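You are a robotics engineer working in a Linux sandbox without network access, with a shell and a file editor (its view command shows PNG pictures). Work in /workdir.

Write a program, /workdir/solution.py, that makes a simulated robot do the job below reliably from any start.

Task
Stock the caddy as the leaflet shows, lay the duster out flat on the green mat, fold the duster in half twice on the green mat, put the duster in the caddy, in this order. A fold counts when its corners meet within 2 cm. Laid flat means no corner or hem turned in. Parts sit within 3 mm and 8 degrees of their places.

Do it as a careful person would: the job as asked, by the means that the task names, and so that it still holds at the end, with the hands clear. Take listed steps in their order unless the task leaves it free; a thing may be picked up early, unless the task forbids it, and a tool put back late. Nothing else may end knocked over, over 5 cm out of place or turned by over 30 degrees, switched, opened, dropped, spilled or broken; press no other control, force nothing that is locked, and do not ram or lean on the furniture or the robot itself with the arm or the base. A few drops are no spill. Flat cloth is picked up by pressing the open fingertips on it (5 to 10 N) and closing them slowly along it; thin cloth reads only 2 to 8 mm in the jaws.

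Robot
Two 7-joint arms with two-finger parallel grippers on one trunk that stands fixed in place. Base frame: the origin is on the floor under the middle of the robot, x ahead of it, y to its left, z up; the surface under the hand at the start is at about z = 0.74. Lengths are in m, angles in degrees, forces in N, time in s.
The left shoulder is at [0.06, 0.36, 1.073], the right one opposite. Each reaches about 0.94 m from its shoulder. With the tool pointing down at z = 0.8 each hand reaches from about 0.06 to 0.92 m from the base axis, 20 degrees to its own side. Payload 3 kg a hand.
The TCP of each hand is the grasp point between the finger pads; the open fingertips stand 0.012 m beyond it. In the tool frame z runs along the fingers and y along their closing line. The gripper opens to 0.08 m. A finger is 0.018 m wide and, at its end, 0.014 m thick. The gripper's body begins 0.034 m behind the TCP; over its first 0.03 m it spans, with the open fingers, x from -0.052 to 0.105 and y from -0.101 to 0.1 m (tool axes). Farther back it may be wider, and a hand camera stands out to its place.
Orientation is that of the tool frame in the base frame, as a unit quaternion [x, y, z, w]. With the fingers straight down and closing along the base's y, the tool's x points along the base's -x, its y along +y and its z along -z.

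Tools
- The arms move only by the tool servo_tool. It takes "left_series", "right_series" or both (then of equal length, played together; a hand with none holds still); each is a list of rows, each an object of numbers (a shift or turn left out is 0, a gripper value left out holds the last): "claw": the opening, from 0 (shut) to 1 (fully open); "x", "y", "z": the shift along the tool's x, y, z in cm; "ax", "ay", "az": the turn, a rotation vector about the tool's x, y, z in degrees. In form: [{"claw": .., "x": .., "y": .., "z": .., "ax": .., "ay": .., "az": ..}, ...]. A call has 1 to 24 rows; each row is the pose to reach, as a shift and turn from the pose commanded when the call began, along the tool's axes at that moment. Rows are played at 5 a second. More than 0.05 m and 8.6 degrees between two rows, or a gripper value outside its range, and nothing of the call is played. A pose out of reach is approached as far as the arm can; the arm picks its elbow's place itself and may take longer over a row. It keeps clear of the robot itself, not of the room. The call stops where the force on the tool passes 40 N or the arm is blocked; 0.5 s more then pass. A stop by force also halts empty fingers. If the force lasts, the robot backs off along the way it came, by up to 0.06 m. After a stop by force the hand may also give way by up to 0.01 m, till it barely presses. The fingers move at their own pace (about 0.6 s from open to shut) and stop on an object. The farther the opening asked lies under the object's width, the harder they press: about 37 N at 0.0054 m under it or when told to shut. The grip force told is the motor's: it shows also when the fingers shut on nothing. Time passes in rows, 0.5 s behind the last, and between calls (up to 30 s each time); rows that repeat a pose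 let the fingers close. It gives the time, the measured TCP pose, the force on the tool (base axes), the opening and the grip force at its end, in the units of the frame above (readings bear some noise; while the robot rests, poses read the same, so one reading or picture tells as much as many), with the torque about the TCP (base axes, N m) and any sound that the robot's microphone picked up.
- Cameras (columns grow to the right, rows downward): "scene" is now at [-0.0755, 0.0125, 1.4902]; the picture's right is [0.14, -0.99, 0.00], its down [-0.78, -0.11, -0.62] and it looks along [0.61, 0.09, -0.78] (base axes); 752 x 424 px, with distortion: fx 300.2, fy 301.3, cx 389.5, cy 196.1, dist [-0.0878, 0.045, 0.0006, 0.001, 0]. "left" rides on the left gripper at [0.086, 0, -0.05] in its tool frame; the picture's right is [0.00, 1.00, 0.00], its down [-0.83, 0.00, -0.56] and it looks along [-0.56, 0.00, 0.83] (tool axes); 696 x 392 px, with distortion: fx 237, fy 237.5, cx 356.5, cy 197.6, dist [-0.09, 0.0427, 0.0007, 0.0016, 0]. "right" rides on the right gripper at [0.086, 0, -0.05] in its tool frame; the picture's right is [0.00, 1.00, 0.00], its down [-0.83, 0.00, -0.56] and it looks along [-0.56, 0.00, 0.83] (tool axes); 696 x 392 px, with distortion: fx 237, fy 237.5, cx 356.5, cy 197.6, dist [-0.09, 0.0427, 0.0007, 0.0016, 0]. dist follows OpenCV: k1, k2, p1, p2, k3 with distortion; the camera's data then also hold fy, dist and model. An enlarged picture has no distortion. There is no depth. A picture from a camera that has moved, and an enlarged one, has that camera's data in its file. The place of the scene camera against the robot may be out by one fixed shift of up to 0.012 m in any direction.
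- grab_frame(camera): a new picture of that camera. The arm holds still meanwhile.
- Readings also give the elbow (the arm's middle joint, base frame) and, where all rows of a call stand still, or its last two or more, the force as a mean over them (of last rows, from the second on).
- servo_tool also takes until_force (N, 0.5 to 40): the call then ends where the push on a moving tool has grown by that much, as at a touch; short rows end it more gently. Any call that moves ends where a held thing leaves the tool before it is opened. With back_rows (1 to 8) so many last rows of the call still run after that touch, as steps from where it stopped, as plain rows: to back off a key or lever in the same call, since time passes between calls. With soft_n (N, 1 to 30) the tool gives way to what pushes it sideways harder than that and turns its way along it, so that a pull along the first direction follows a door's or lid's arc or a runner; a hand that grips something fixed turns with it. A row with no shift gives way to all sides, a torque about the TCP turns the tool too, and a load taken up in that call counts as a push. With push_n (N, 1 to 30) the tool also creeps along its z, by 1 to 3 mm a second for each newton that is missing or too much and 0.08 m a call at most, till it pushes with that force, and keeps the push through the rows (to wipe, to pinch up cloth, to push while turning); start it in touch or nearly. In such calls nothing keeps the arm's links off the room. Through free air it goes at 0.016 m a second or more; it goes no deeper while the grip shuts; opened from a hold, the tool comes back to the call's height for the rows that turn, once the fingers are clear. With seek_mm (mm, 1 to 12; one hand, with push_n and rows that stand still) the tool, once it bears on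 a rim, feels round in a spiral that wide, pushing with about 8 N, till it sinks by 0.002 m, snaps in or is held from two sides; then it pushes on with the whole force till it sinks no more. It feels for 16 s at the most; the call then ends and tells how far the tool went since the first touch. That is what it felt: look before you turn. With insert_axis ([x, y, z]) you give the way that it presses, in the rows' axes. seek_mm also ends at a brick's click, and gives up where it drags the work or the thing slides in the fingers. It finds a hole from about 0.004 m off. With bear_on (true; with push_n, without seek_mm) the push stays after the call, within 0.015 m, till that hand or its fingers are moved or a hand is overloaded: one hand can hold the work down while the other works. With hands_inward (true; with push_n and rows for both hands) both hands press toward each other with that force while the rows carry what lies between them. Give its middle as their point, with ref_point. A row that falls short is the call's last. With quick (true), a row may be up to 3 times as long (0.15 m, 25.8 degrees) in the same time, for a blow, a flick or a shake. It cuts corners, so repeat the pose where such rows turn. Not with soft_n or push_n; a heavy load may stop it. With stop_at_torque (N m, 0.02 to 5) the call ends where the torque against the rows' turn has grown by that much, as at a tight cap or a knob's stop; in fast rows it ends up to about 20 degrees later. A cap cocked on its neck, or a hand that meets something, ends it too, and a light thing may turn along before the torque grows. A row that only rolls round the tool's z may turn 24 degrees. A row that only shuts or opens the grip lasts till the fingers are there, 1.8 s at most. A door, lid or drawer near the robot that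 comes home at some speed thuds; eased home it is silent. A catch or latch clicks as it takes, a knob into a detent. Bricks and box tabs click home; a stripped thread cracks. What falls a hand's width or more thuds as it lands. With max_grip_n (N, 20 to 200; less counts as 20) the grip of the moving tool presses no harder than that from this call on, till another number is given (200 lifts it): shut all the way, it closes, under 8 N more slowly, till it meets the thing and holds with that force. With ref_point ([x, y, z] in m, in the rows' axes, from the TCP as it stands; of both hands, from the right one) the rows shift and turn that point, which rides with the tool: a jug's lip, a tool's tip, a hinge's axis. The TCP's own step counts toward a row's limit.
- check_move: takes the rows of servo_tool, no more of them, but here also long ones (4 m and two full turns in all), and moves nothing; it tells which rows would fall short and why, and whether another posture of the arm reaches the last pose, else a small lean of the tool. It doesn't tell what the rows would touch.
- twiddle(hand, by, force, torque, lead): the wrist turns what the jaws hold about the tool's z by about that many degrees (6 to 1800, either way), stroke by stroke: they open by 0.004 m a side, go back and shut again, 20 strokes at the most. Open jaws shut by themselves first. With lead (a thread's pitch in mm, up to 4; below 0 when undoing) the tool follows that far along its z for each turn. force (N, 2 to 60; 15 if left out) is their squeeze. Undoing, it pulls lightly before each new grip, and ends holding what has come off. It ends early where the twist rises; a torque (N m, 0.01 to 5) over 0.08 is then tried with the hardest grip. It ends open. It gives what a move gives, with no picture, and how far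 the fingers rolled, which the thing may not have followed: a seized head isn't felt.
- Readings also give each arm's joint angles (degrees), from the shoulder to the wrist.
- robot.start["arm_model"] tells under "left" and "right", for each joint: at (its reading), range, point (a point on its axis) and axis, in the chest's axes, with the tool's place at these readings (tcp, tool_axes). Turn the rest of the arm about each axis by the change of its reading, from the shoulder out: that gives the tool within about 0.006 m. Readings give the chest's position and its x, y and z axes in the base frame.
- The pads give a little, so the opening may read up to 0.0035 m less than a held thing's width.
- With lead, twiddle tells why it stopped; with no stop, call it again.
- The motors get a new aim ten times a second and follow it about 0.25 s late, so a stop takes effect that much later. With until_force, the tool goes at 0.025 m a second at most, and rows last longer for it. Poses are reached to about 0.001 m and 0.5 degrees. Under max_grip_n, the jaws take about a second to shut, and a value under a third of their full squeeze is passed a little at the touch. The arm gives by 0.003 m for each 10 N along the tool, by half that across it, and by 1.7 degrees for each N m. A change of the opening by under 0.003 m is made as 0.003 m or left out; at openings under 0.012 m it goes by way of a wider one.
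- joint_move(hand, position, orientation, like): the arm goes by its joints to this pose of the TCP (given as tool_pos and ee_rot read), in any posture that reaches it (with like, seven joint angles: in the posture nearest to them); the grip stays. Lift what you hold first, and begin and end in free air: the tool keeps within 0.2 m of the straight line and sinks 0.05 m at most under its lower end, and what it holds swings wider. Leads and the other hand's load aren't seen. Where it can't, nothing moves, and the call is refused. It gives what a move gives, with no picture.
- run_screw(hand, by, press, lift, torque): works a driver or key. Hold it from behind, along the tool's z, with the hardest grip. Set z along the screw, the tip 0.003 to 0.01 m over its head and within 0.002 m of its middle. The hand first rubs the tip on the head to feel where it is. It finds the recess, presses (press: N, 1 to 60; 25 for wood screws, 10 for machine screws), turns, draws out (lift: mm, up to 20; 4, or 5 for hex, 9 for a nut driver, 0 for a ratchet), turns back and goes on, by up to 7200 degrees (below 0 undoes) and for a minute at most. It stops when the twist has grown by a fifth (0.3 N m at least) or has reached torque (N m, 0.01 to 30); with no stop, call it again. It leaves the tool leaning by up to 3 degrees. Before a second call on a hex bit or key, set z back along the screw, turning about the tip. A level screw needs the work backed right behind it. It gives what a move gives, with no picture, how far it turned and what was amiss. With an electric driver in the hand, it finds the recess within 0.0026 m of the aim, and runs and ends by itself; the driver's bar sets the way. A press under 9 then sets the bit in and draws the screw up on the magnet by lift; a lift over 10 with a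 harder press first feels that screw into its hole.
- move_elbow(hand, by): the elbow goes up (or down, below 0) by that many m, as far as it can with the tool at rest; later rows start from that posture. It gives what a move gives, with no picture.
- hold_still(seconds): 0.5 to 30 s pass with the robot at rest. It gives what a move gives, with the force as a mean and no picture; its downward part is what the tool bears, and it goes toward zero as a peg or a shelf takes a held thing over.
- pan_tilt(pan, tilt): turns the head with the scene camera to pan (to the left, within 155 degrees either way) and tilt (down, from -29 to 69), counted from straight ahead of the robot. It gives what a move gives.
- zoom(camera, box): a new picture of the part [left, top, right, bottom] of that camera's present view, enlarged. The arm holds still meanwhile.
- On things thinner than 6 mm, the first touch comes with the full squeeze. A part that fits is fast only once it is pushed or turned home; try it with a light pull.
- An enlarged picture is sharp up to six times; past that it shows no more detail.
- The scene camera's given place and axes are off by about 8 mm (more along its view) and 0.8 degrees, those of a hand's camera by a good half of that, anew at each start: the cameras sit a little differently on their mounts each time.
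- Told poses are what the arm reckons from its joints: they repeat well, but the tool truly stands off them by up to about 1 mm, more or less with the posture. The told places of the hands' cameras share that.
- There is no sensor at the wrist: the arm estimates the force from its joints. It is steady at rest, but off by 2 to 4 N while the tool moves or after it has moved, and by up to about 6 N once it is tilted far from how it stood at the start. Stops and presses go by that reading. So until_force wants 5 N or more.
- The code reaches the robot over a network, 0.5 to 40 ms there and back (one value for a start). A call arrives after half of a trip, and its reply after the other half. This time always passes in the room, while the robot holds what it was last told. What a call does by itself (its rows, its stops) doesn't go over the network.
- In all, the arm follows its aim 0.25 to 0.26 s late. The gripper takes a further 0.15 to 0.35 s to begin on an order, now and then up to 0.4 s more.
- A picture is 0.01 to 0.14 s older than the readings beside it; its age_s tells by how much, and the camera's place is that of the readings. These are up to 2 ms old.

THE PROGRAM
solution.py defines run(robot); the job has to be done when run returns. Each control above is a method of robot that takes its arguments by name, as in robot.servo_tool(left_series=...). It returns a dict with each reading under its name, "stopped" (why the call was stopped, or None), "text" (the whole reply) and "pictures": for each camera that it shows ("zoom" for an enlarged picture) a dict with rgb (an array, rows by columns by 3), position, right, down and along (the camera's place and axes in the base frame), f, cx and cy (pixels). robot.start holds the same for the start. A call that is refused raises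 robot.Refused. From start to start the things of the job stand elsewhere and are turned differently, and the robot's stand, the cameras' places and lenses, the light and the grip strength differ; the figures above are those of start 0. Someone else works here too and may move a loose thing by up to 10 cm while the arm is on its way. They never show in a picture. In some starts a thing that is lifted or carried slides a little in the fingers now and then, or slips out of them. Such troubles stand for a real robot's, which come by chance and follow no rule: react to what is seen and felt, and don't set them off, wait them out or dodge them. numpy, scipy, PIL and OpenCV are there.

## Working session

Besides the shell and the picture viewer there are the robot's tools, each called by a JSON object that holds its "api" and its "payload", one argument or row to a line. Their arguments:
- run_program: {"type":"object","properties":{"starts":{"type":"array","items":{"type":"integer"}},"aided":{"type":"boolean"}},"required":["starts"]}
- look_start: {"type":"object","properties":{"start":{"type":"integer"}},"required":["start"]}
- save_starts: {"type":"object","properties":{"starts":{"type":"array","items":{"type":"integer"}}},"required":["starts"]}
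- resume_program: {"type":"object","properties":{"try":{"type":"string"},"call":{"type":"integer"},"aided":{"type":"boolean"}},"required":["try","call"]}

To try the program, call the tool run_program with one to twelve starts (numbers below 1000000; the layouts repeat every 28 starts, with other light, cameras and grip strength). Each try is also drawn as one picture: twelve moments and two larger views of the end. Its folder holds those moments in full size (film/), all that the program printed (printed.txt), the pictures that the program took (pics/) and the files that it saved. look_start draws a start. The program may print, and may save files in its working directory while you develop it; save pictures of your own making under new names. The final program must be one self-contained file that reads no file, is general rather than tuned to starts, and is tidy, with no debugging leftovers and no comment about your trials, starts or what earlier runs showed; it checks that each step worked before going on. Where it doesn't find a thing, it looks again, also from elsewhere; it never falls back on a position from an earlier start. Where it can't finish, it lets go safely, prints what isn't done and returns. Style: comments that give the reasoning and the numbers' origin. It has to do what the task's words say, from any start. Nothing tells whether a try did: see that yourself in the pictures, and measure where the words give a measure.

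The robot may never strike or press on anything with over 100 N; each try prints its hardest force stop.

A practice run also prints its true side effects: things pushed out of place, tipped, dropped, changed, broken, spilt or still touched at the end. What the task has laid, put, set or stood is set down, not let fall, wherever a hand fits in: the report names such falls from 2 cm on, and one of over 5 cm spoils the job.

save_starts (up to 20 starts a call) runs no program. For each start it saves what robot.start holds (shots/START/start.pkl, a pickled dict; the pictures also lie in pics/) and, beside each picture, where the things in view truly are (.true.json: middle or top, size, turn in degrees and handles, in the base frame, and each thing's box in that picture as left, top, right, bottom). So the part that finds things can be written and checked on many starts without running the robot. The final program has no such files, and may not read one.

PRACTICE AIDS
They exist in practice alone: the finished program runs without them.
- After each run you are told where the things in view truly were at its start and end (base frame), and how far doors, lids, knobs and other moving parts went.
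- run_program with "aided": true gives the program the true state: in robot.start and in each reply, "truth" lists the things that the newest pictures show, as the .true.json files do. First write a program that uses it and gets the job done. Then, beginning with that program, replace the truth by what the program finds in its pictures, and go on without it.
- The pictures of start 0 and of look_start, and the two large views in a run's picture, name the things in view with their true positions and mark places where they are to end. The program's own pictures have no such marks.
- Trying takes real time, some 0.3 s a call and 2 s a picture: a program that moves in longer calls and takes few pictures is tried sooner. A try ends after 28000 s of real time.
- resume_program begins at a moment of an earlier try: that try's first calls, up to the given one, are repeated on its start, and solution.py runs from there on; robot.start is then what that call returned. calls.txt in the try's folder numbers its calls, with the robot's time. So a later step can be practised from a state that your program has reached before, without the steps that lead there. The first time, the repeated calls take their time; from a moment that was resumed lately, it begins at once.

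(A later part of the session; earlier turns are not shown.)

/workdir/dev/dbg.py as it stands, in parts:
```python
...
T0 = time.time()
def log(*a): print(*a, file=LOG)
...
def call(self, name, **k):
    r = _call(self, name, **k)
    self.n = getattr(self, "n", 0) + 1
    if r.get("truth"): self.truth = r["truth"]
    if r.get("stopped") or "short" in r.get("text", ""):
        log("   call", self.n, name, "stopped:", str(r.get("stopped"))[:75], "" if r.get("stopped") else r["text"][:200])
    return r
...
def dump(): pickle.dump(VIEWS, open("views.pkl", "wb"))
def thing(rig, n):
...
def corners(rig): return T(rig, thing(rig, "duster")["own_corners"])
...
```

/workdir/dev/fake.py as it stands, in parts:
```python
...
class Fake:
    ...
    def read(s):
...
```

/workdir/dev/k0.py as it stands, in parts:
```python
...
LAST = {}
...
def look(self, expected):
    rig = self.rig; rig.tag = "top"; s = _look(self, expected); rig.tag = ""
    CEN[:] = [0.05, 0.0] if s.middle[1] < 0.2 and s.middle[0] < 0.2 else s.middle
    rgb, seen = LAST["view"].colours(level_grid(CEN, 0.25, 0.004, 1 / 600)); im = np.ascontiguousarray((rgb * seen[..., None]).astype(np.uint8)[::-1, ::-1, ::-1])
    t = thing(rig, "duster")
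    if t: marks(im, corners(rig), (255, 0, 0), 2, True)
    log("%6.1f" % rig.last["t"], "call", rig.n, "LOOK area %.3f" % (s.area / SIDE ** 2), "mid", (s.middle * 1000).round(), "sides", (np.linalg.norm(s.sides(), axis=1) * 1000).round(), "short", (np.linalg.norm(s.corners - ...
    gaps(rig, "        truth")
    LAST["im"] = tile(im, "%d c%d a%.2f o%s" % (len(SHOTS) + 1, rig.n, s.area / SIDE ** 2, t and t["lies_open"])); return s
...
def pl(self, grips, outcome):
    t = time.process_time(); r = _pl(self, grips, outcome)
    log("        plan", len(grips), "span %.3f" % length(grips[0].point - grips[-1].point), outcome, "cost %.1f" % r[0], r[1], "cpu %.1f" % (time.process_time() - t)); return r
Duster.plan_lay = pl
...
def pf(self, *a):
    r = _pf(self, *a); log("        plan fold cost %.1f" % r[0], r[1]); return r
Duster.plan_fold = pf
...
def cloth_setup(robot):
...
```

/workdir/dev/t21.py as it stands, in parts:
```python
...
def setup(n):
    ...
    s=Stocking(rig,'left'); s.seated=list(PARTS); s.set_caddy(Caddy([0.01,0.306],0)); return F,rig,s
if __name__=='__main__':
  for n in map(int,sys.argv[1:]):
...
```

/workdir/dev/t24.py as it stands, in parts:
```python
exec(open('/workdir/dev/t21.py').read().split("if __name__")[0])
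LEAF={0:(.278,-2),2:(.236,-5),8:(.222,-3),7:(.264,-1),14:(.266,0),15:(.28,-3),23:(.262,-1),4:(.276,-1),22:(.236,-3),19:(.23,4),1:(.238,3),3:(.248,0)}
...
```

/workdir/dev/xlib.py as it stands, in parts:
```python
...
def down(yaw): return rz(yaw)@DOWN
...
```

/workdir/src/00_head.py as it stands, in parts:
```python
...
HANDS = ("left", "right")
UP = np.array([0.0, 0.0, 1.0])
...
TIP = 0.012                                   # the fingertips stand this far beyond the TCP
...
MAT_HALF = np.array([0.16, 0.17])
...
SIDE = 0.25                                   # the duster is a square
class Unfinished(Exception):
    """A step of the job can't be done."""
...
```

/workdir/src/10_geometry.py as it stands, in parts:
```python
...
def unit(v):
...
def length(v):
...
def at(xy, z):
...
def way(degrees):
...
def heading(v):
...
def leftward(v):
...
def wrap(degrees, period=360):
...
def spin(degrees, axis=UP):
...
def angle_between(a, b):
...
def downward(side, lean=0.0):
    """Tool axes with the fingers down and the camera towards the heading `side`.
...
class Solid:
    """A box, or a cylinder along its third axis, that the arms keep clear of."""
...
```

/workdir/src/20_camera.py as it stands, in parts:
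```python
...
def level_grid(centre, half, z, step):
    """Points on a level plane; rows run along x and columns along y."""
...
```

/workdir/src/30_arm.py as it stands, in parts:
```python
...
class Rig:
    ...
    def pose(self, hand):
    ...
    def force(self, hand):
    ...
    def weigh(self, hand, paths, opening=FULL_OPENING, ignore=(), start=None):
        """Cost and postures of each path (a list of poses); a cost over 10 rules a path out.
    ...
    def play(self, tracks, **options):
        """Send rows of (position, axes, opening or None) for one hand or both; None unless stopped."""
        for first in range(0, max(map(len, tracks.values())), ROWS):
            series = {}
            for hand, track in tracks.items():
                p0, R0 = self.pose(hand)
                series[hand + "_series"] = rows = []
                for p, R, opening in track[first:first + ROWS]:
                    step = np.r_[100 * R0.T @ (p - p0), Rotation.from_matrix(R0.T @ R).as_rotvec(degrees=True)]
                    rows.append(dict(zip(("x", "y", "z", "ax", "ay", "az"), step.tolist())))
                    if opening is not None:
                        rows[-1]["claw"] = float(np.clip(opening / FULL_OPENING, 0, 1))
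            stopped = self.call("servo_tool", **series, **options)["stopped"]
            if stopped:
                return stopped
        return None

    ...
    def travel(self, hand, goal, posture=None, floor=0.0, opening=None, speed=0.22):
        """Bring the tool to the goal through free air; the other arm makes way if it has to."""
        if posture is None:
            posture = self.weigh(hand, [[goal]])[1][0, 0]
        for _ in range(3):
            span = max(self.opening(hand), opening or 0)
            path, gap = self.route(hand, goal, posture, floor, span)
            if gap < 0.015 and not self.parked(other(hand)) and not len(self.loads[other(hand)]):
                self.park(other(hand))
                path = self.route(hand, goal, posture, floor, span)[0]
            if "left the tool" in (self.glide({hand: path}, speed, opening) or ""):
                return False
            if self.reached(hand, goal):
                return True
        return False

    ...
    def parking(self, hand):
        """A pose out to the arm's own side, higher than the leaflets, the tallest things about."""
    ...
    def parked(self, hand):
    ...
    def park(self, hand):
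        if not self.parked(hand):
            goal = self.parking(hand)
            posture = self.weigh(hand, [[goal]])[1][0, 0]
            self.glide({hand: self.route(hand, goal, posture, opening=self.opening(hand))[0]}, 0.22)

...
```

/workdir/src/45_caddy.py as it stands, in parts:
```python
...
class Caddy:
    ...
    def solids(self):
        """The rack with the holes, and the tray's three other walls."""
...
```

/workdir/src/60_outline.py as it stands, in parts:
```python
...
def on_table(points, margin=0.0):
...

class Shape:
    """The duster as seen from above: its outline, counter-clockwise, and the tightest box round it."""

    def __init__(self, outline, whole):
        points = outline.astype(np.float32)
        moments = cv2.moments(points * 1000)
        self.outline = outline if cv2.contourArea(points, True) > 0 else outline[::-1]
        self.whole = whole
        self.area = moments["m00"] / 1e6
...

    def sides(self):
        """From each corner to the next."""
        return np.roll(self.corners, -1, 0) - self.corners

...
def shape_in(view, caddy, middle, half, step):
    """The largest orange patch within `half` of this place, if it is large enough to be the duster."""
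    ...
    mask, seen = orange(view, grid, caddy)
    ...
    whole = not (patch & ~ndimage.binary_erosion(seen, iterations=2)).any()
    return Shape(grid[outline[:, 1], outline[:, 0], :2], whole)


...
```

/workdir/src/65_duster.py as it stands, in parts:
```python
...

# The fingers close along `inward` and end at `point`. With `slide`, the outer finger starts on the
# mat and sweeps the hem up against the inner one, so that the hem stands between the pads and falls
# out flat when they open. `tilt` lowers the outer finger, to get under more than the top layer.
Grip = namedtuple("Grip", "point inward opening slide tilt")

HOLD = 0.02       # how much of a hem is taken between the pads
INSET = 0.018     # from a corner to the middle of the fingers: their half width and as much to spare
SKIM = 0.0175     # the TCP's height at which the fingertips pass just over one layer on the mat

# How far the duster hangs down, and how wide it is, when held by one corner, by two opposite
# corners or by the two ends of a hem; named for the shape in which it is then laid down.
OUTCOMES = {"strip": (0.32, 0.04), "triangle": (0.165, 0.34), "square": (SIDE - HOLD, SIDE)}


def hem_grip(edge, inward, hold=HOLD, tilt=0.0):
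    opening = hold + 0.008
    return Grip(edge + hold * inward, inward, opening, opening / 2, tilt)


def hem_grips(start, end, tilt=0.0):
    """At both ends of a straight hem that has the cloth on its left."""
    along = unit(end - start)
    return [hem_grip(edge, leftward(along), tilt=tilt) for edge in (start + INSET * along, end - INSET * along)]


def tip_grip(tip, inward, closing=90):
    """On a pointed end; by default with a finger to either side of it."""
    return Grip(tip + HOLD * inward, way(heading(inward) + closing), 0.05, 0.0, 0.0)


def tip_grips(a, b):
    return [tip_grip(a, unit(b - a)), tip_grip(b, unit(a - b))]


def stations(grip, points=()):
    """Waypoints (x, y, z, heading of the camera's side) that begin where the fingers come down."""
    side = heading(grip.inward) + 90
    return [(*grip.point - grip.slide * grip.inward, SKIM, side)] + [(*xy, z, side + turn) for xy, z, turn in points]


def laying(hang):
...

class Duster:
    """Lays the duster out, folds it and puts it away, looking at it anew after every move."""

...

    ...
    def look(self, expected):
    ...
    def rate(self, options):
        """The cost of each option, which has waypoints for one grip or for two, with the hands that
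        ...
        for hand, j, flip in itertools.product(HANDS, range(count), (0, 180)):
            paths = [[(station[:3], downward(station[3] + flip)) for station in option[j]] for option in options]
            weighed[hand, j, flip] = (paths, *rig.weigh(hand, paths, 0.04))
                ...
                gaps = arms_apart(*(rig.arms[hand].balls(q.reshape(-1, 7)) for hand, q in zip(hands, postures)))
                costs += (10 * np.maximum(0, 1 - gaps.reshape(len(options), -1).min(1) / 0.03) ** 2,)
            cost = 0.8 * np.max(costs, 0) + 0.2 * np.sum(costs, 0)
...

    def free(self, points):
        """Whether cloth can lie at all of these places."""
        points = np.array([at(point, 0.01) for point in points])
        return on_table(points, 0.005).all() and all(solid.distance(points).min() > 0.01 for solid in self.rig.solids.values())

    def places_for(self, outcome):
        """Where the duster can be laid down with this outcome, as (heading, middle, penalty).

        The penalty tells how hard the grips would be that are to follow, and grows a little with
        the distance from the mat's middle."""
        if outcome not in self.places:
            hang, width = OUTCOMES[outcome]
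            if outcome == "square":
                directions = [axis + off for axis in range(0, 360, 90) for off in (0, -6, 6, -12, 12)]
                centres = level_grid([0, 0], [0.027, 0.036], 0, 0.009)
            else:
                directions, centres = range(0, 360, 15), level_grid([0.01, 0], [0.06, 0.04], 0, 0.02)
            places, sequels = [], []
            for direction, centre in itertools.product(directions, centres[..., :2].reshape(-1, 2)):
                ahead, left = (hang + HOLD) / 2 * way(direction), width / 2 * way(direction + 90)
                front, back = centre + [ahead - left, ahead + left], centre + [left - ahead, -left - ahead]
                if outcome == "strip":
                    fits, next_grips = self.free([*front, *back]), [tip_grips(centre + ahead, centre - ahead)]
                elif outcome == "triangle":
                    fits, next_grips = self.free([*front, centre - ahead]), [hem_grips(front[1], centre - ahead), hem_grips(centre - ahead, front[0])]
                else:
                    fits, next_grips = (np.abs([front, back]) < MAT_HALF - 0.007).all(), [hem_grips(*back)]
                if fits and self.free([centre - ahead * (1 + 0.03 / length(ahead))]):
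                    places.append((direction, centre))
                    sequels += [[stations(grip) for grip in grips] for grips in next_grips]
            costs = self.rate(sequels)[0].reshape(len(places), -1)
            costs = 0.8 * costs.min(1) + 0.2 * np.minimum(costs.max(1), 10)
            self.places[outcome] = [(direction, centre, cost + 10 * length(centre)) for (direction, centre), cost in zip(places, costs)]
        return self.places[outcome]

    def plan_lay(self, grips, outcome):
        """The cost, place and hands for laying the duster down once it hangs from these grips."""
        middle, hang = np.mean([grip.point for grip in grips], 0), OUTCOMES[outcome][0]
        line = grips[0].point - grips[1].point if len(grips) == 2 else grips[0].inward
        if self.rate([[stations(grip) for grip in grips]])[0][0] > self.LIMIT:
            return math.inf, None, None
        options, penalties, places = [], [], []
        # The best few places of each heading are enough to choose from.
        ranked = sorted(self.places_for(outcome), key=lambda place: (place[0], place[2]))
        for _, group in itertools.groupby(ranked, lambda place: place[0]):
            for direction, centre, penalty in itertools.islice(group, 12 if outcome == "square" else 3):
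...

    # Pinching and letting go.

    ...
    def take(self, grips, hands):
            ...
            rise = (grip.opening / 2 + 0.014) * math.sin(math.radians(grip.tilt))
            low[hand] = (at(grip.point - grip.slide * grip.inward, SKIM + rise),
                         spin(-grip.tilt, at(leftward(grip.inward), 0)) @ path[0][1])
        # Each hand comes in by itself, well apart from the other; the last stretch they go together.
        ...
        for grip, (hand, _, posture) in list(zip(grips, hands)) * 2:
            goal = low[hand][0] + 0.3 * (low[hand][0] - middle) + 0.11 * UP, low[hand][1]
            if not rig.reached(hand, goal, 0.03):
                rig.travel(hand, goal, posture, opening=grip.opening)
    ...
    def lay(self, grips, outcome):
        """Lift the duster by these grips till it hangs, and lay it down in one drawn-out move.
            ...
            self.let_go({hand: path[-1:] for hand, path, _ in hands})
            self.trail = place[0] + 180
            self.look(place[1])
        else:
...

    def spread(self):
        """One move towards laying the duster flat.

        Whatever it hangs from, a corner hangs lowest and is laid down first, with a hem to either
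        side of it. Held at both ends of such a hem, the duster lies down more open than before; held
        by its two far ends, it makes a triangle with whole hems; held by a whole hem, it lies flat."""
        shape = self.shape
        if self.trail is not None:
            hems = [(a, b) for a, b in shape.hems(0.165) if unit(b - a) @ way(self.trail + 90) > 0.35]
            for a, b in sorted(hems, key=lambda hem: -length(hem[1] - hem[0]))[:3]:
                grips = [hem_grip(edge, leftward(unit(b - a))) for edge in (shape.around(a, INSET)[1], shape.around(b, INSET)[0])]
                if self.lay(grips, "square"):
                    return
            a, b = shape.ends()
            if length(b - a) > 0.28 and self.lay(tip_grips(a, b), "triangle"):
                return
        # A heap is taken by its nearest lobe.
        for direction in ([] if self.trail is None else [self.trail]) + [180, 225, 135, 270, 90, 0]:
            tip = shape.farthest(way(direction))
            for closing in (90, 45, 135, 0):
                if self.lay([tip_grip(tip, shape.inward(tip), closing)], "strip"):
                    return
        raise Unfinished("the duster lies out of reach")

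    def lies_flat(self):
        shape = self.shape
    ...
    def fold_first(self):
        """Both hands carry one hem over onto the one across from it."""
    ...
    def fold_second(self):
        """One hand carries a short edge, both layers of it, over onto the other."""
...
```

View /workdir/view/m.png

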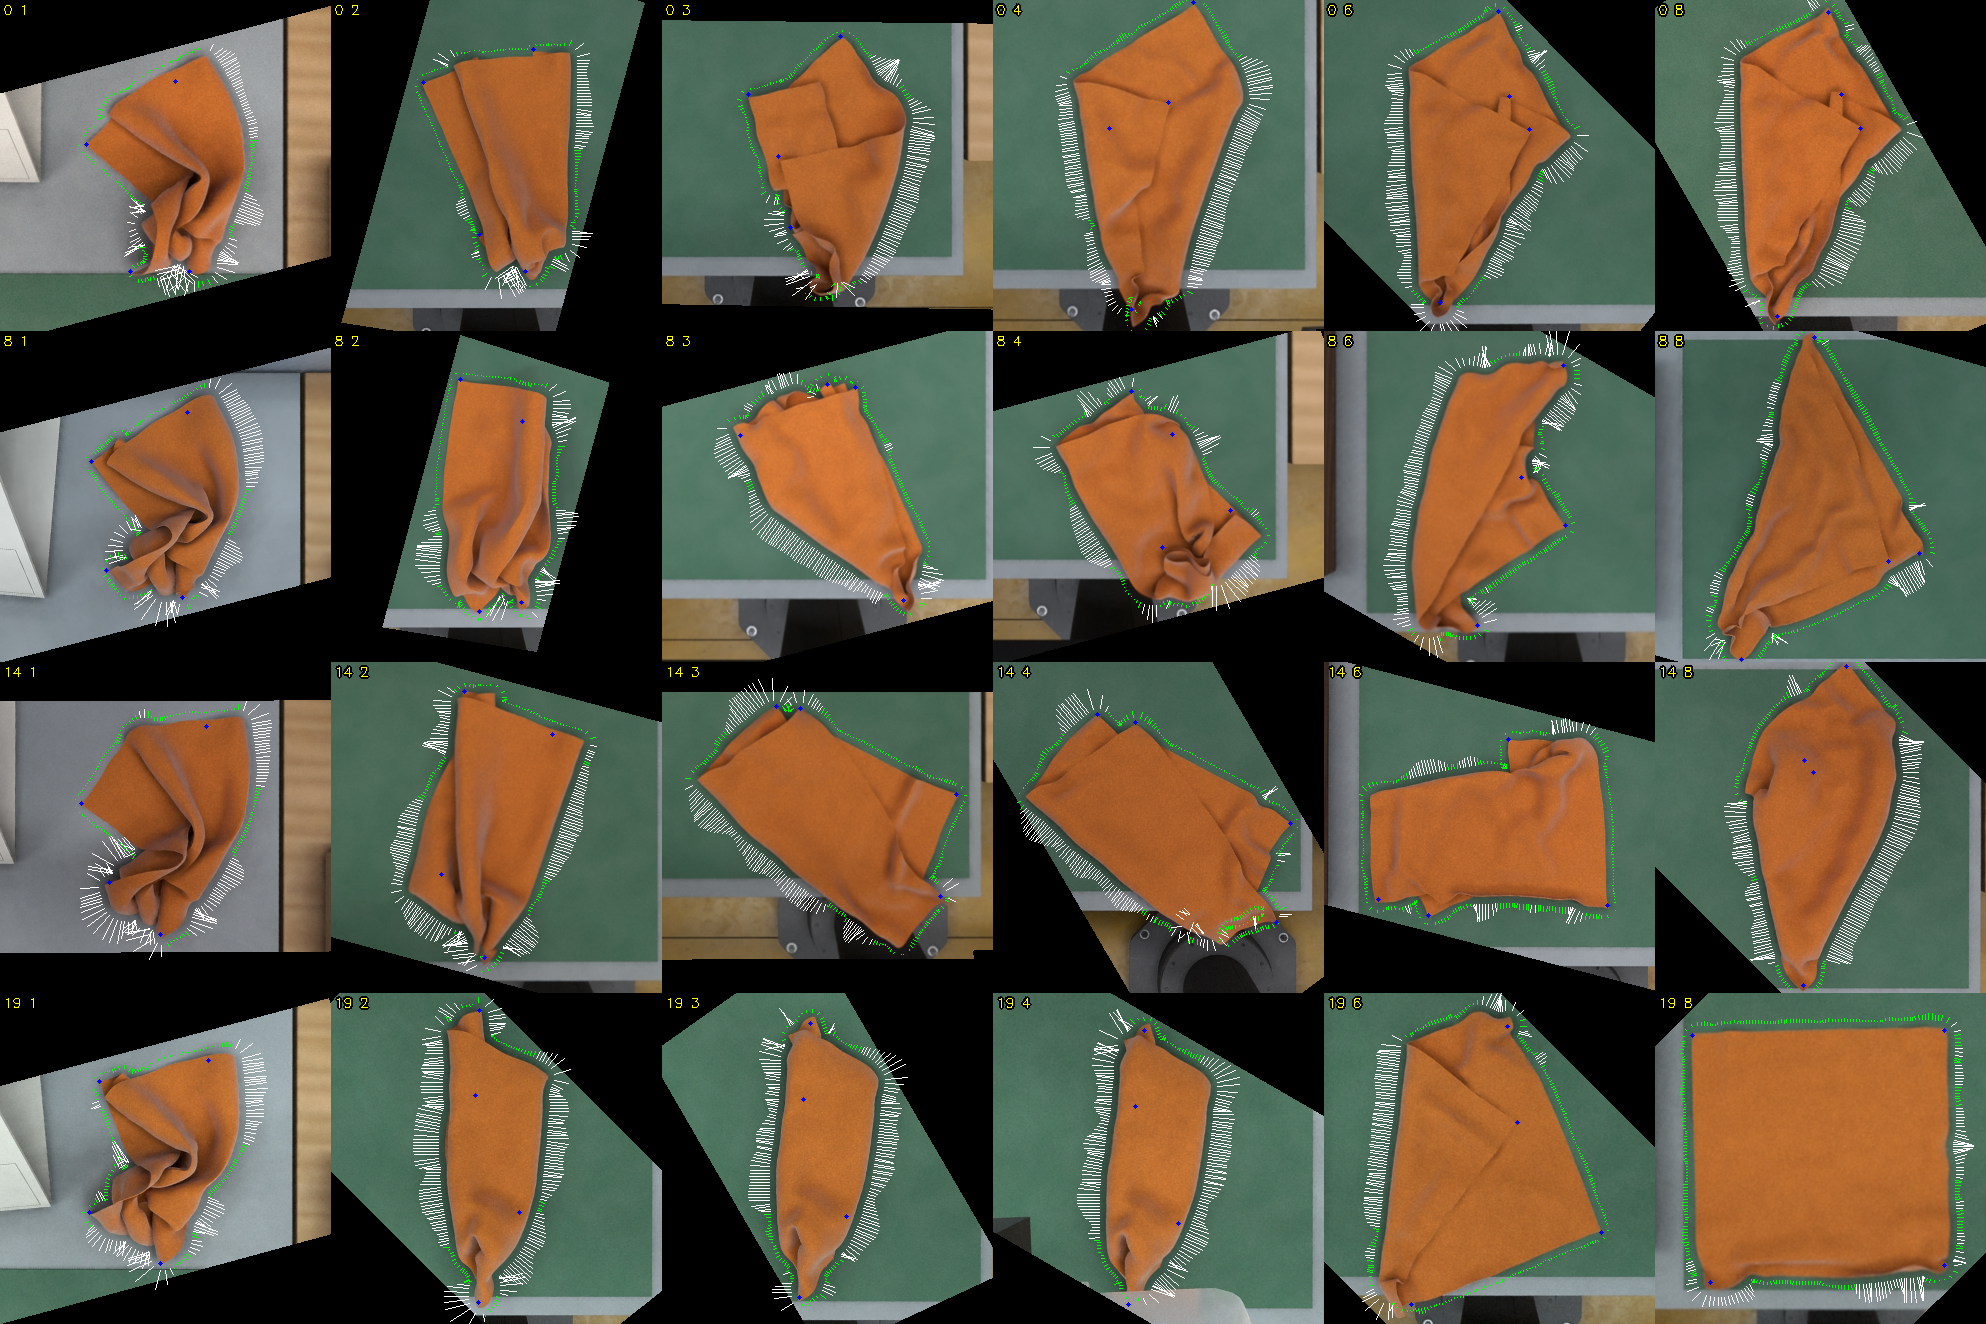

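```bash
cd /workdir && python3 - <<'EOF'
p='src/60_outline.py'; s=open(p).read()
old=s[s.index('class Shape:'):s.index('    def sides(self):')]
new='''# A pointed place of the outline: the way into the cloth, how unlike a bare corner of the duster it
# looks, and how far the outline runs straight from it, backwards and onwards.
Tip = namedtuple("Tip", "index point inward doubt runs")


class Shape:
    """The duster as seen from above: its outline, counter-clockwise and with a point every
    millimetre, and the tightest box round it."""

    def __init__(self, outline, whole, view):
        ring = outline if cv2.contourArea(outline.astype(np.float32), True) > 0 else outline[::-1]
        ring = ndimage.gaussian_filter1d(ring, 0.8, axis=0, mode="wrap")
        marks = np.cumsum(np.linalg.norm(ring - np.roll(ring, 1, 0), axis=1))
        self.outline = np.stack([np.interp(np.arange(0, marks[-1], 0.001), marks, ring[:, i], period=marks[-1]) for i in (0, 1)], 1)
        self.whole, self.view = whole, view
        points = self.outline.astype(np.float32) * 1000
        moments = cv2.moments(points)
        self.area = moments["m00"] / 1e6
        self.middle = np.array([moments["m10"], moments["m01"]]) / moments["m00"] / 1000
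        box = cv2.boxPoints(cv2.minAreaRect(points)).astype(float) / 1000
        self.box = np.array(sorted(box, key=lambda corner: heading(corner - box.mean(0))))
        # The points that lie farthest out towards the corners of the box.
        self.corners = np.array([self.farthest(unit(self.box[i] - self.box[i - 1]) + unit(self.box[i] - self.box[i - 3])) for i in range(4)])

    def farthest(self, direction):
        return self.outline[np.argmax(self.outline @ direction)]

    def point(self, index):
        return self.outline[index % len(self.outline)]

    def bends(self, reach):
        """By how much the outline turns left at each point, over `reach` mm either way."""
        a, b = self.outline - np.roll(self.outline, reach, 0), np.roll(self.outline, -reach, 0) - self.outline
        return np.degrees(np.arctan2(a[:, 0] * b[:, 1] - a[:, 1] * b[:, 0], (a * b).sum(1)))

    def run(self, index, step, bends):
        """For how many mm the outline goes on from a tip without a kink, and bowed by under 12 mm."""
        for run in range(16, round(1000 * SIDE) + 15):
            stretch = self.point(index + step * np.arange(run + 1))
            ahead = np.abs(bends[(index + step * (run + np.arange(8))) % len(bends)])
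            if ahead[0] > 27:
                return run + int(np.argmax(ahead))
            if np.abs((stretch - stretch[0]) @ leftward(unit(stretch[-1] - stretch[0]))).max() > 0.012:
                break
        return run

    def tips(self):
        bends, tips = self.bends(9), []
        for index in np.flatnonzero((bends > 40) & (bends == ndimage.maximum_filter1d(bends, 21, mode="wrap"))):
            point, inward = self.point(index), leftward(unit(self.point(index + 20) - self.point(index - 20)))
            tips.append(Tip(index, point, inward, 0.0, [self.run(index, step, bends) for step in (-1, 1)]))
        return tips

'''
s=s.replace(old,new).replace("return Shape(grid[outline[:, 1], outline[:, 0], :2], whole)","return Shape(grid[outline[:, 1], outline[:, 0], :2], whole, view)")
open(p,'w').write(s)

p='src/65_duster.py'; s=open(p).read()
old=s[s.index('# The fingers close along'):s.index('class Duster:')]
new='''# The fingers close along `inward` and end at `point`. With `slide`, the outer finger starts on the
# mat and sweeps the hem up against the inner one, so that the hem stands between the pads and falls
# out flat when they open. `tilt` lowers the outer finger, to get under more than the top layer, and
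# `lean` tips the fingers to the left of `inward`.
Grip = namedtuple("Grip", "point inward opening slide tilt lean", defaults=(0.0, 0.0, 0.0))

HOLD = 0.02       # how much of a hem is taken between the pads
INSET = 0.016     # from a corner to the middle of the fingers: their half width and nearly as much to spare
SKIM = 0.0175     # the TCP's height at which the fingertips pass just over one layer on the mat

# How the duster lies down from one corner, from a corner and a point of its hem, and from both ends
# of a hem: how far it hangs, its outline, and the pairs of grips (place, inward) that are to follow.
# Places count from the first grip, along the way of laying and across it towards the second grip.
Outcome = namedtuple("Outcome", "hang outline sequels")
KITE = Outcome(0.33, [(0.06, -0.04), (0.06, 0.04), (-0.17, 0.08), (-0.27, 0), (-0.17, -0.08)],
               [[((-0.255, 0), (0.7, -0.7 * side)), ((-0.17, 0.085 * side), (0.7, -0.7 * side))] for side in (-1, 1)])
SHEET = Outcome(0.24, [(HOLD, -INSET), (HOLD, 0.16), (-0.27, 0.14), (HOLD - SIDE, -INSET)],
                [[((0, 0), (0, 1)), ((-0.215, 0), (0, 1))]])
SQUARE = Outcome(SIDE - HOLD, [(HOLD, -INSET), (HOLD, SIDE - INSET), (HOLD - SIDE, SIDE - INSET), (HOLD - SIDE, -INSET)],
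                 [[((2 * HOLD - SIDE, 0), (1, 0)), ((2 * HOLD - SIDE, SIDE - 2 * INSET), (1, 0))]])


def hem_grip(edge, inward, hold=HOLD, tilt=0.0):
    opening = hold + 0.008
    return Grip(edge + hold * inward, inward, opening, opening / 2, tilt)


def lobe_grip(tip, closing):
    """On a lobe that may be raised or have several layers, with the fingers well apart."""
    return Grip(tip.point + 0.015 * tip.inward, way(heading(tip.inward) + closing), 0.04)


def leaning_apart(grips):
    """Hands that are closer than 0.15 lean away from each other, as far as the table leaves room."""
    a, b = grips
    lean = np.clip(330 * (0.15 - length(b.point - a.point)), 0, 20) * np.sign(leftward(a.inward) @ (b.point - a.point))
    return [a._replace(lean=lean), b._replace(lean=-lean)]


def stations(grip, points=()):
    """Waypoints (x, y, z, heading of the camera's side, lean) that begin where the fingers come down."""
    lean = math.radians(abs(grip.lean))
    rise = 0.009 * math.sin(lean) - TIP * (1 - math.cos(lean))   # a leaning finger stands on its edge
    points = [(grip.point - grip.slide * grip.inward, SKIM, 0), *points]
    return [(*xy, z + rise, heading(grip.inward) + 90 + turn, grip.lean) for xy, z, turn in points]


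def laying(outcome):
    """The hands' way for laying down the hanging cloth: (distance before the end, height).

    They come down a little less steeply than the cloth is paid out, which drags its far end by
    0.06 and so pulls it straight. The table is too short for the whole length of the kite, so its
    last 0.06 are let down on the spot."""
    hang = outcome.hang
    if outcome is KITE:
        return [(hang, hang + 0.045), (hang, hang + 0.025), (hang - 0.05, hang - 0.005), (0.02, 0.075), (0, 0.05), (0, 0.022)]
    return [(hang + 0.06, hang + 0.075), (hang + 0.06, hang + 0.03), (hang + 0.01, hang), (0.045, 0.035), (0.02, SKIM), (0, SKIM)]


'''
s=s.replace(old,new)
s=s.replace("downward(station[3] + flip)) for station in option[j]]","downward(station[3] + flip, -station[4] if flip else station[4])) for station in option[j]]")
s=s.replace("gaps.reshape(len(options), -1).min(1) / 0.03) ** 2,)","gaps.reshape(len(options), -1).min(1) / 0.025) ** 2,)")
old=s[s.index('    def places_for(self'):s.index('    # Pinching and letting go.')]
new='''    def places_for(self, outcome):
        """Where the duster can be laid down with this outcome, as (axes of the outcome's frame, place
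        of the first grip, middle, penalty). The penalty tells how hard the grips would be that are
        to follow, and grows a little with the distance from the mat's middle."""
        if id(outcome) not in self.places:
            if outcome is SQUARE:
                directions = [axis + off for axis in range(0, 360, 90) for off in (0, -6, 6, -12, 12)]
                centres = level_grid([0, 0], [0.027, 0.036], 0, 0.009)
            else:
                directions, centres = range(0, 360, 15), level_grid([0.01, 0], [0.06, 0.04], 0, 0.02)
            outline, places, sequels = np.array(outcome.outline), [], []
            for direction, sense, centre in itertools.product(directions, (1,) if outcome is KITE else (1, -1), centres[..., :2].reshape(-1, 2)):
                axes = np.array([way(direction), way(direction + 90 * sense)])
                end = centre - (outline.min(0) + outline.max(0)) / 2 @ axes
                points = end + outline @ axes
                if (np.abs(points) < MAT_HALF - 0.007).all() if outcome is SQUARE else self.free([*points, *points - 0.03 * axes[0]]):
                    places.append((axes, end, centre))
                    for pair in outcome.sequels:
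                        grips = [hem_grip(end + point @ axes - HOLD * unit(inward @ axes), unit(inward @ axes)) for point, inward in pair]
                        sequels.append([stations(grip) for grip in leaning_apart(grips)])
            costs = np.minimum(self.rate(sequels)[0], 20).reshape(len(places), -1).mean(1)
            self.places[id(outcome)] = [(*place, cost + 10 * length(place[2])) for place, cost in zip(places, costs)]
        return self.places[id(outcome)]

    def plan_lay(self, grips, outcome):
        """The cost, place and hands for laying the duster down once it hangs from these grips."""
        if self.rate([[stations(grip) for grip in grips]])[0][0] > self.LIMIT:
            return math.inf, None, None
        first, options, penalties, places, taken = grips[0].point, [], [], [], {}
        for place in sorted(self.places_for(outcome), key=lambda place: place[3]):
            axes, end, _, penalty = place
            # The best few places of each heading are enough to choose from.
            taken[axes.tobytes()] = taken.get(axes.tobytes(), 0) + 1
            if taken[axes.tobytes()] > (12 if outcome is SQUARE else 4):
                continue
            turn = wrap(heading(axes[1]) - heading(grips[1].point - first)) if len(grips) == 2 else wrap(heading(axes[0]) - heading(grips[0].inward), 180)
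            if abs(turn) < 135:
                steps = [(end - before * axes[0], z, 1) for before, z in laying(outcome)]
                top, height = steps[0][:2]
                steps[:0] = [(first + (top - first) * share, height * rise, share) for share, rise in ((0.1, 0.4), (0.5, 0.85))]
                steps.append((end + (0 if outcome is KITE else 0.025) * axes[0], steps[-1][1], 1))   # the stroke after letting go
                options.append([stations(grip, [(xy + spin(share * turn)[:2, :2] @ (grip.point - first), z, share * turn)
                                                for xy, z, share in steps]) for grip in grips])
                penalties.append(penalty + 0.005 * abs(turn))
                places.append(place)
        costs, picks = self.rate(options)
        i = np.argmin(costs + penalties + 100 * (costs > self.LIMIT))
        return costs[i], places[i], picks[i]

'''
s=s.replace(old,new)
s=s.replace('''            low[hand] = (at(grip.point - grip.slide * grip.inward, SKIM + rise),
                         spin(-grip.tilt, at(leftward(grip.inward), 0)) @ path[0][1])''','''            low[hand] = path[0][0] + rise * UP, spin(-grip.tilt, at(leftward(grip.inward), 0)) @ path[0][1]''')
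s=s.replace('''            goal = low[hand][0] + 0.3 * (low[hand][0] - middle) + 0.11 * UP, low[hand][1]
''','''            goal = low[hand][0] + (0.04 * unit(low[hand][0] - middle) if len(grips) == 2 else 0) + 0.11 * UP, low[hand][1]
''')
s=s.replace("""            self.trail = place[0] + 180
            self.look(place[1])""","""            self.trail = heading(-place[0][0])
            self.look(place[2])""")
old=s[s.index('    def spread(self'):s.index('    def lies_flat')]
new='''    def spread(self):
        """One move towards laying the duster flat.

        Hung from a corner, it lies down as a kite, with the opposite corner bare and a stretch of hem
        to either side of it. Held at both ends of such a stretch, it lies down with the corner's other
        hem bare from end to end; and held by a whole hem, it lies flat."""
        shape = self.shape
        tips = sorted(shape.tips(), key=lambda tip: tip.doubt)
        hems = [(run, tip.index, step) for tip in tips if tip.doubt < 1 for run, step in zip(tip.runs, (-1, 1)) if run > 105]
        for run, index, step in sorted(hems, reverse=True)[:4]:
            inset = round(1000 * INSET) if run > 140 else 11
            edges = shape.point(index + step * inset), shape.point(index + step * (run - inset))
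            grips = [hem_grip(edge, step * leftward(unit(edges[1] - edges[0]))) for edge in edges]
            if self.lay(leaning_apart(grips), SQUARE if run > 205 else SHEET):
                return
        for tip in tips:
            grips = [hem_grip(tip.point, tip.inward)] * (tip.doubt < 1) + [lobe_grip(tip, closing) for closing in (90, 45, 135, 0)]
            if any(self.lay([grip], KITE) for grip in grips):
                return
        raise Unfinished("the duster lies out of reach")

'''
s=s.replace(old,new)
s=s.replace("on_table(points, 0.005).all()","on_table(points, 0.012).all()")
open(p,'w').write(s)

p='src/30_arm.py'; s=open(p).read()
s=s.replace('''                series[hand + "_series"] = rows = []
''','''                if length(track[first][0] - p0) > 0.049 or angle_between(track[first][1], R0) > 8.4:
                    return "the %s arm has fallen short" % hand
                series[hand + "_series"] = rows = []
''')
s=s.replace('''        if not self.parked(hand):
            goal = self.parking(hand)
            posture = self.weigh(hand, [[goal]])[1][0, 0]
            self.glide''','''        for _ in range(3):
            if self.parked(hand):
                break
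            goal = self.parking(hand)
            posture = self.weigh(hand, [[goal]])[1][0, 0]
            self.glide''')
open(p,'w').write(s)

p='dev/dbg.py'; s=open(p).read()
s=s.replace('''        log("   call", self.n, name, "stopped:", str(r.get("stopped"))[:75], "" if r.get("stopped") else r["text"][:200])''','''        log("   call", self.n, name, "|", " ".join(l for l in r["text"].split("\\n") if not l.startswith(("left_", "right_", "t:", "chest", "head")))[:330], [(h, (self.pose(h)[0] * 1000).round().tolist(), self.force(h).round().tolist()) for h in HANDS if h + "_series" in k])''')
open(p,'w').write(s)
p='dev/k0.py'; s=open(p).read()
s=s.replace('''outcome, "cost %.1f" % r[0], r[1],''','''"KITE" if outcome is KITE else "SHEET" if outcome is SHEET else "SQUARE", "cost %.1f" % r[0], r[1] and (round(heading(r[1][0][0])), r[1][2].round(3).tolist(), round(float(r[1][3]), 1)),''')
s=s.replace('''    log("        plan", len(grips)''','''    if r[0] < 1e9 or len(grips) == 2: log("        plan", len(grips)''')
s=s.replace('''    t = thing(rig, "duster")
    if t: marks''','''    t = thing(rig, "duster"); LAST["K"] = corners(rig) if t else None
    if t: marks''')
open(p,'w').write(s)
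EOF
cat > dev/k2.py <<'EOF'
_tips = Shape.tips
def tips(self):
    out = []
    for t in _tips(self):
        d = np.sort(np.linalg.norm(LAST["K"][:, :2] - t.point, axis=1)); k = LAST["K"][np.argmin(np.linalg.norm(LAST["K"][:, :2] - t.point, axis=1))]
        out.append(t._replace(doubt=d[0] / 0.012 + (d[1] < 0.022) + max(0, k[2] - 0.008) / 0.005 + 0.0005 * (260 - max(t.runs))))
    log("        tips", [((t.point * 1000).round().tolist(), round(float(t.doubt), 1), t.runs) for t in sorted(out, key=lambda t: t.doubt)[:4]])
    return out
Shape.tips = tips
def run(robot):
    try:
        rig, s = cloth_setup(robot); d = Duster(rig, s); d.look([0.28, -0.02])
        for _ in range(9):
            if d.lies_flat(): break
            d.spread()
        if d.lies_flat():
            log("FLAT"); d.fold_first(); log("FOLD1"); d.fold_second(); log("FOLD2")
    except Unfinished as e: log("UNFINISHED", e); print(e)
    finally: dump(); log("real %.0f" % (time.time() - T0))
EOF
./mk.sh
cat > dev/t20.py <<'EOF'
exec(open('/workdir/dev/t21.py').read().split("if __name__")[0])
LEAF={0:(.278,-2),2:(.236,-5),8:(.222,-3),7:(.264,-1),14:(.266,0),15:(.28,-3),23:(.262,-1),4:(.276,-1),22:(.236,-3),19:(.23,4),1:(.238,3),3:(.248,0)}
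def poly(P):
    P=np.array(P,float); return Shape(np.concatenate([np.linspace(P[i-1],P[i],int(length(P[i]-P[i-1])*1000),endpoint=False) for i in range(len(P))]),True,None)
def setup2(n):
    F,rig,s=setup(n); x,t=LEAF[n]; axes=spin(t)@spin(20,[0,1,0])
    rig.solids['leaflet']=Solid([x,0.29,0]+axes@[0.03,0,0.142],[0.03,0.24,0.145],axes); return F,rig,s
TRUE=[]
_t=Shape.tips
Shape.tips=lambda s:[t._replace(doubt=min(length(t.point-k) for k in TRUE)/0.01) for t in _t(s)]
for n in map(int,sys.argv[1:]):
    F,rig,s=setup2(n); d=Duster(rig,s)
    d.look=lambda e: None; d.unmoved=lambda *a: True; d.has_cloth=lambda h: True
    _c=d.plan_lay; LAST=[None]
    def ch(g,o):
        t=time.time(); r=_c(g,o); LAST[0]=r[1] or LAST[0]
        print('   plan',o.hang,'cost %.1f'%r[0],r[1] and (round(heading(r[1][0][0])),r[1][2].round(3).tolist(),round(float(r[1][3]),1)),[(h,(path[0][0][:2]*1000).round().tolist(),round(heading(path[0][1][:,0])),(path[-2][0][:2]*1000).round().tolist()) for h,path,q in r[2] or []],'%.1fs'%(time.time()-t)); return r
    d.plan_lay=ch; print(n)
    _f=d.plan_fold
    def pf(*a):
        r=_f(*a); print('   fold cost %.1f'%r[0],[(h,(path[0][0][:2]*1000).round().tolist(),round(heading(path[0][1][:,0])),(path[-2][0][:2]*1000).round().tolist()) for h,path,q in r[2]]); return r
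    d.plan_fold=pf
    def put(P,true): P=np.array(P)@LAST[0][0]+LAST[0][1]; d.shape=poly(P); TRUE[:]=P[true]
    try:
        d.shape=poly([[.2,-.02],[.25,-.1],[.38,-.08],[.33,.04]]); TRUE[:]=[np.array([.2,-.005])]; d.spread()
        put([(0.03, -0.02), (0.03, 0.02), (-0.185, 0.085), (-0.27, 0), (-0.2, -0.07)],[3]); d.spread()
        put(SHEET.outline,[0,3]); d.spread()
        put(SQUARE.outline,[2,3]); d.spread(); put(SQUARE.outline,[0]); print('  sq',d.lies_flat()); d.fold_first()
        put([(HOLD, -INSET), (HOLD, SIDE - INSET), (HOLD - SIDE/2, SIDE - INSET), (HOLD - SIDE/2, -INSET)],[0]); d.fold_second(); print('  t',F.t,F.short[:5])
    except Unfinished as e: print(e)
EOF
(python3 dev/t20.py 0 8 2 > /tmp/a.txt 2>&1 &  python3 dev/t20.py 14 23 4 > /tmp/b.txt 2>&1; wait; cat /tmp/a.txt /tmp/b.txt)
```

```text
0
   plan 0.33 cost 3.0 (75, [-0.01, 0.02], 0.2) [('left', [215.0, -24.0], -18, [17.0, 121.0])] 3.2s
   plan 0.24 cost 0.0 (-150, [0.01, 0.0], 0.1) [('right', [-53.0, -127.0], -60, [-62.0, -125.0]), ('left', [-102.0, -42.0], 120, [-111.0, -40.0])] 3.8s
   plan 0.23 cost 0.2 (174, [0.009, 0.018], 2.1) [('right', [-61.0, -136.0], -150, [-107.0, -79.0]), ('left', [128.0, -27.0], 30, [-84.0, 137.0])] 5.8s
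   plan 0.23 cost 5.3 (-102, [0.0, -0.009], 0.7) [('left', [139.0, 114.0], 84, [-128.0, -89.0]), ('right', [116.0, -103.0], -96, [85.0, -134.0])] 4.2s
  sq True
   fold cost 4.2 [('right', [131.0, 84.0], 168, [85.0, -134.0]), ('left', [-82.0, 130.0], 168, [-128.0, -89.0])]
   fold cost 0.0 [('left', [-128.0, -46.0], 78, [87.0, -91.0])]
  t 219.79999999999688 [(71.5, 'left', 0.004)]
8
   plan 0.33 cost inf None [] 0.1s
   plan 0.33 cost inf None [] 0.1s
   plan 0.33 cost 2.4 (75, [-0.01, 0.02], 0.2) [('left', [215.0, -24.0], -153, [17.0, 121.0])] 2.3s
   plan 0.24 cost 0.0 (-150, [0.01, 0.0], 0.1) [('right', [-53.0, -127.0], -60, [-62.0, -125.0]), ('left', [-102.0, -42.0], 120, [-111.0, -40.0])] 3.8s
   plan 0.23 cost 0.6 (180, [-0.009, 0.027], 4.8) [('right', [-61.0, -136.0], -150, [-114.0, -82.0]), ('left', [128.0, -27.0], 30, [-114.0, 136.0])] 5.1s
   plan 0.23 cost 6.8 (102, [0.0, 0.0], 0.0) [('left', [110.0, 136.0], -90, [85.0, 125.0]), ('right', [110.0, -82.0], -90, [-128.0, 80.0])] 4.0s
  sq True
   fold cost 6.1 [('right', [-82.0, -138.0], 12, [-128.0, 80.0]), ('left', [131.0, -93.0], 12, [85.0, 125.0])]
   fold cost 0.3 [('right', [102.0, 85.0], -78, [-113.0, 40.0])]
  t 218.9999999999969 [(68.1, 'left', 0.003)]
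2
   plan 0.33 cost inf None [] 0.0s
   plan 0.33 cost inf None [] 0.0s
   plan 0.33 cost 0.8 (105, [-0.05, 0.02], 0.6) [('right', [215.0, -24.0], -153, [-77.0, 121.0])] 2.3s
   plan 0.24 cost 0.8 (-150, [0.01, -0.02], 0.2) [('right', [-14.0, -129.0], -30, [-62.0, -145.0]), ('left', [-99.0, -80.0], 150, [-111.0, -60.0])] 3.8s
   plan 0.23 cost 4.5 (-174, [0.009, 0.0], 3.5) [('right', [-61.0, -156.0], -150, [-84.0, -119.0]), ('left', [128.0, -47.0], 30, [-107.0, 97.0])] 6.0s
   plan 0.23 cost 6.9 (174, [0.0, 0.018], 5.5) [('left', [116.0, 121.0], -84, [-93.0, 137.0]), ('right', [139.0, -96.0], -84, [-116.0, -79.0])] 4.2s
  sq True
   fold cost 8.2 [('right', [106.0, -103.0], -96, [-115.0, -79.0]), ('left', [129.0, 114.0], 84, [-92.0, 137.0])]
   fold cost 1.1 [('right', [-50.0, 141.0], -6, [-73.0, -77.0])]
  t 206.59999999999755 [(37.1, 'left', 0.006), (37.3, 'left', 0.011), (37.5, 'left', 0.014), (42.6, 'left', 0.004), (42.8, 'left', 0.005)]
14
   plan 0.33 cost 4.9 (105, [-0.05, 0.02], 0.5) [('left', [215.0, -24.0], 162, [-77.0, 121.0])] 2.6s
   plan 0.24 cost 0.5 (165, [0.01, -0.02], 0.2) [('right', [-14.0, -129.0], -30, [-129.0, -57.0]), ('left', [-99.0, -80.0], 150, [-104.0, 37.0])] 3.8s
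   plan 0.23 cost 0.2 (180, [0.027, 0.018], 0.3) [('left', [-136.0, -66.0], 165, [-78.0, 127.0]), ('right', [75.0, -122.0], -15, [-78.0, -91.0])] 5.5s
   plan 0.23 cost 0.1 (180, [0.027, 0.018], 0.3) [('right', [146.0, -91.0], -90, [-78.0, -91.0]), ('left', [146.0, 128.0], -90, [-78.0, 128.0])] 4.4s
  sq True
   fold cost 0.2 [('right', [146.0, -91.0], -90, [-77.0, -91.0]), ('left', [145.0, 127.0], -90, [-78.0, 127.0])]
   fold cost 0.2 [('right', [-36.0, 135.0], -180, [-35.0, -84.0])]
  t 209.1999999999975 [(44.1, 'left', 0.005), (44.3, 'left', 0.005), (45.0, 'left', 0.004), (48.0, 'left', 0.006), (48.2, 'left', 0.008)]
23
   plan 0.33 cost inf None [] 0.1s
   plan 0.33 cost inf None [] 0.0s
   plan 0.33 cost 1.1 (105, [-0.03, 0.02], 0.6) [('left', [215.0, -24.0], -153, [-57.0, 121.0])] 2.3s
   plan 0.24 cost 5.5 (180, [0.01, 0.0], 0.1) [('right', [6.0, -129.0], -30, [-115.0, -72.0]), ('left', [-79.0, -80.0], 150, [-115.0, 26.0])] 3.9s
   plan 0.23 cost 7.3 (180, [0.027, 0.018], 0.3) [('left', [-119.0, -82.0], 180, [-78.0, 127.0]), ('right', [99.0, -82.0], 0, [-78.0, -91.0])] 5.0s
   plan 0.23 cost 7.2 (180, [0.027, 0.018], 0.3) [('right', [99.0, -82.0], 0, [-78.0, -91.0]), ('left', [-119.0, -82.0], 180, [-78.0, 127.0])] 3.7s
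   plan 0.24 cost inf None [] 0.1s
   plan 0.24 cost 5.0 (-30, [0.03, 0.02], 0.4) [('right', [113.0, -71.0], -104, [102.0, -105.0]), ('left', [145.0, 54.0], 76, [167.0, 7.0])] 2.7s
   plan 0.23 cost inf None [] 0.1s
   plan 0.23 cost inf None [] 0.1s
   plan 0.23 cost inf None [] 0.1s
   plan 0.23 cost 7.2 (180, [0.027, 0.018], 0.3) [('left', [-88.0, -7.0], 150, [-78.0, 127.0]), ('right', [100.0, -115.0], -30, [-78.0, -90.0])] 3.8s
   plan 0.33 cost 0.0 (120, [-0.01, 0.02], 0.4) [('right', [-99.0, -2.0], -73, [-62.0, 111.0])] 0.8s
  sq False
   fold cost 2.2 [('right', [-139.0, -191.0], 30, [-251.0, 2.0]), ('left', [49.0, -83.0], 30, [-62.0, 110.0])]
   fold cost 0.0 [('right', [-34.0, 78.0], -60, [-224.0, -31.0])]
  t 204.0999999999976 [(36.5, 'left', 0.022), (36.7, 'left', 0.049), (37.6, 'left', 0.004), (37.8, 'left', 0.033), (38.0, 'left', 0.049)]
4
   plan 0.33 cost 2.2 (-60, [-0.01, 0.0], 3.9) [('right', [215.0, -24.0], 162, [43.0, -91.0])] 2.4s
   plan 0.24 cost 3.7 (-105, [0.05, 0.02], 2.5) [('left', [-83.0, 134.0], 165, [-52.0, -82.0]), ('right', [11.0, 109.0], -15, [43.0, -107.0])] 4.3s
   plan 0.23 cost inf None [] 0.1s
   plan 0.23 cost inf None [] 0.1s
   plan 0.24 cost inf None [] 0.1s
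   plan 0.24 cost inf None [] 0.1s
   plan 0.33 cost 0.2 (-60, [-0.01, 0.0], 3.9) [('right', [-4.0, 139.0], -142, [43.0, -91.0])] 0.9s
   plan 0.23 cost inf None [] 0.1s
   plan 0.23 cost inf None [] 0.1s
   plan 0.23 cost inf None [] 0.1s
   plan 0.23 cost 4.1 (-102, [0.0, -0.009], 0.7) [('left', [-73.0, 89.0], 120, [-128.0, -89.0]), ('right', [36.0, -99.0], 120, [84.0, -134.0])] 5.7s
  sq True
   fold cost 4.3 [('right', [131.0, 84.0], 168, [85.0, -134.0]), ('left', [-82.0, 130.0], 168, [-128.0, -89.0])]
   fold cost 4.9 [('right', [-128.0, -46.0], -102, [87.0, -91.0])]
  t 176.49999999999892 [(167.6, 'right', 0.018), (167.8, 'right', 0.043), (168.7, 'right', 0.007), (168.9, 'right', 0.031), (169.1, 'right', 0.043)]
```

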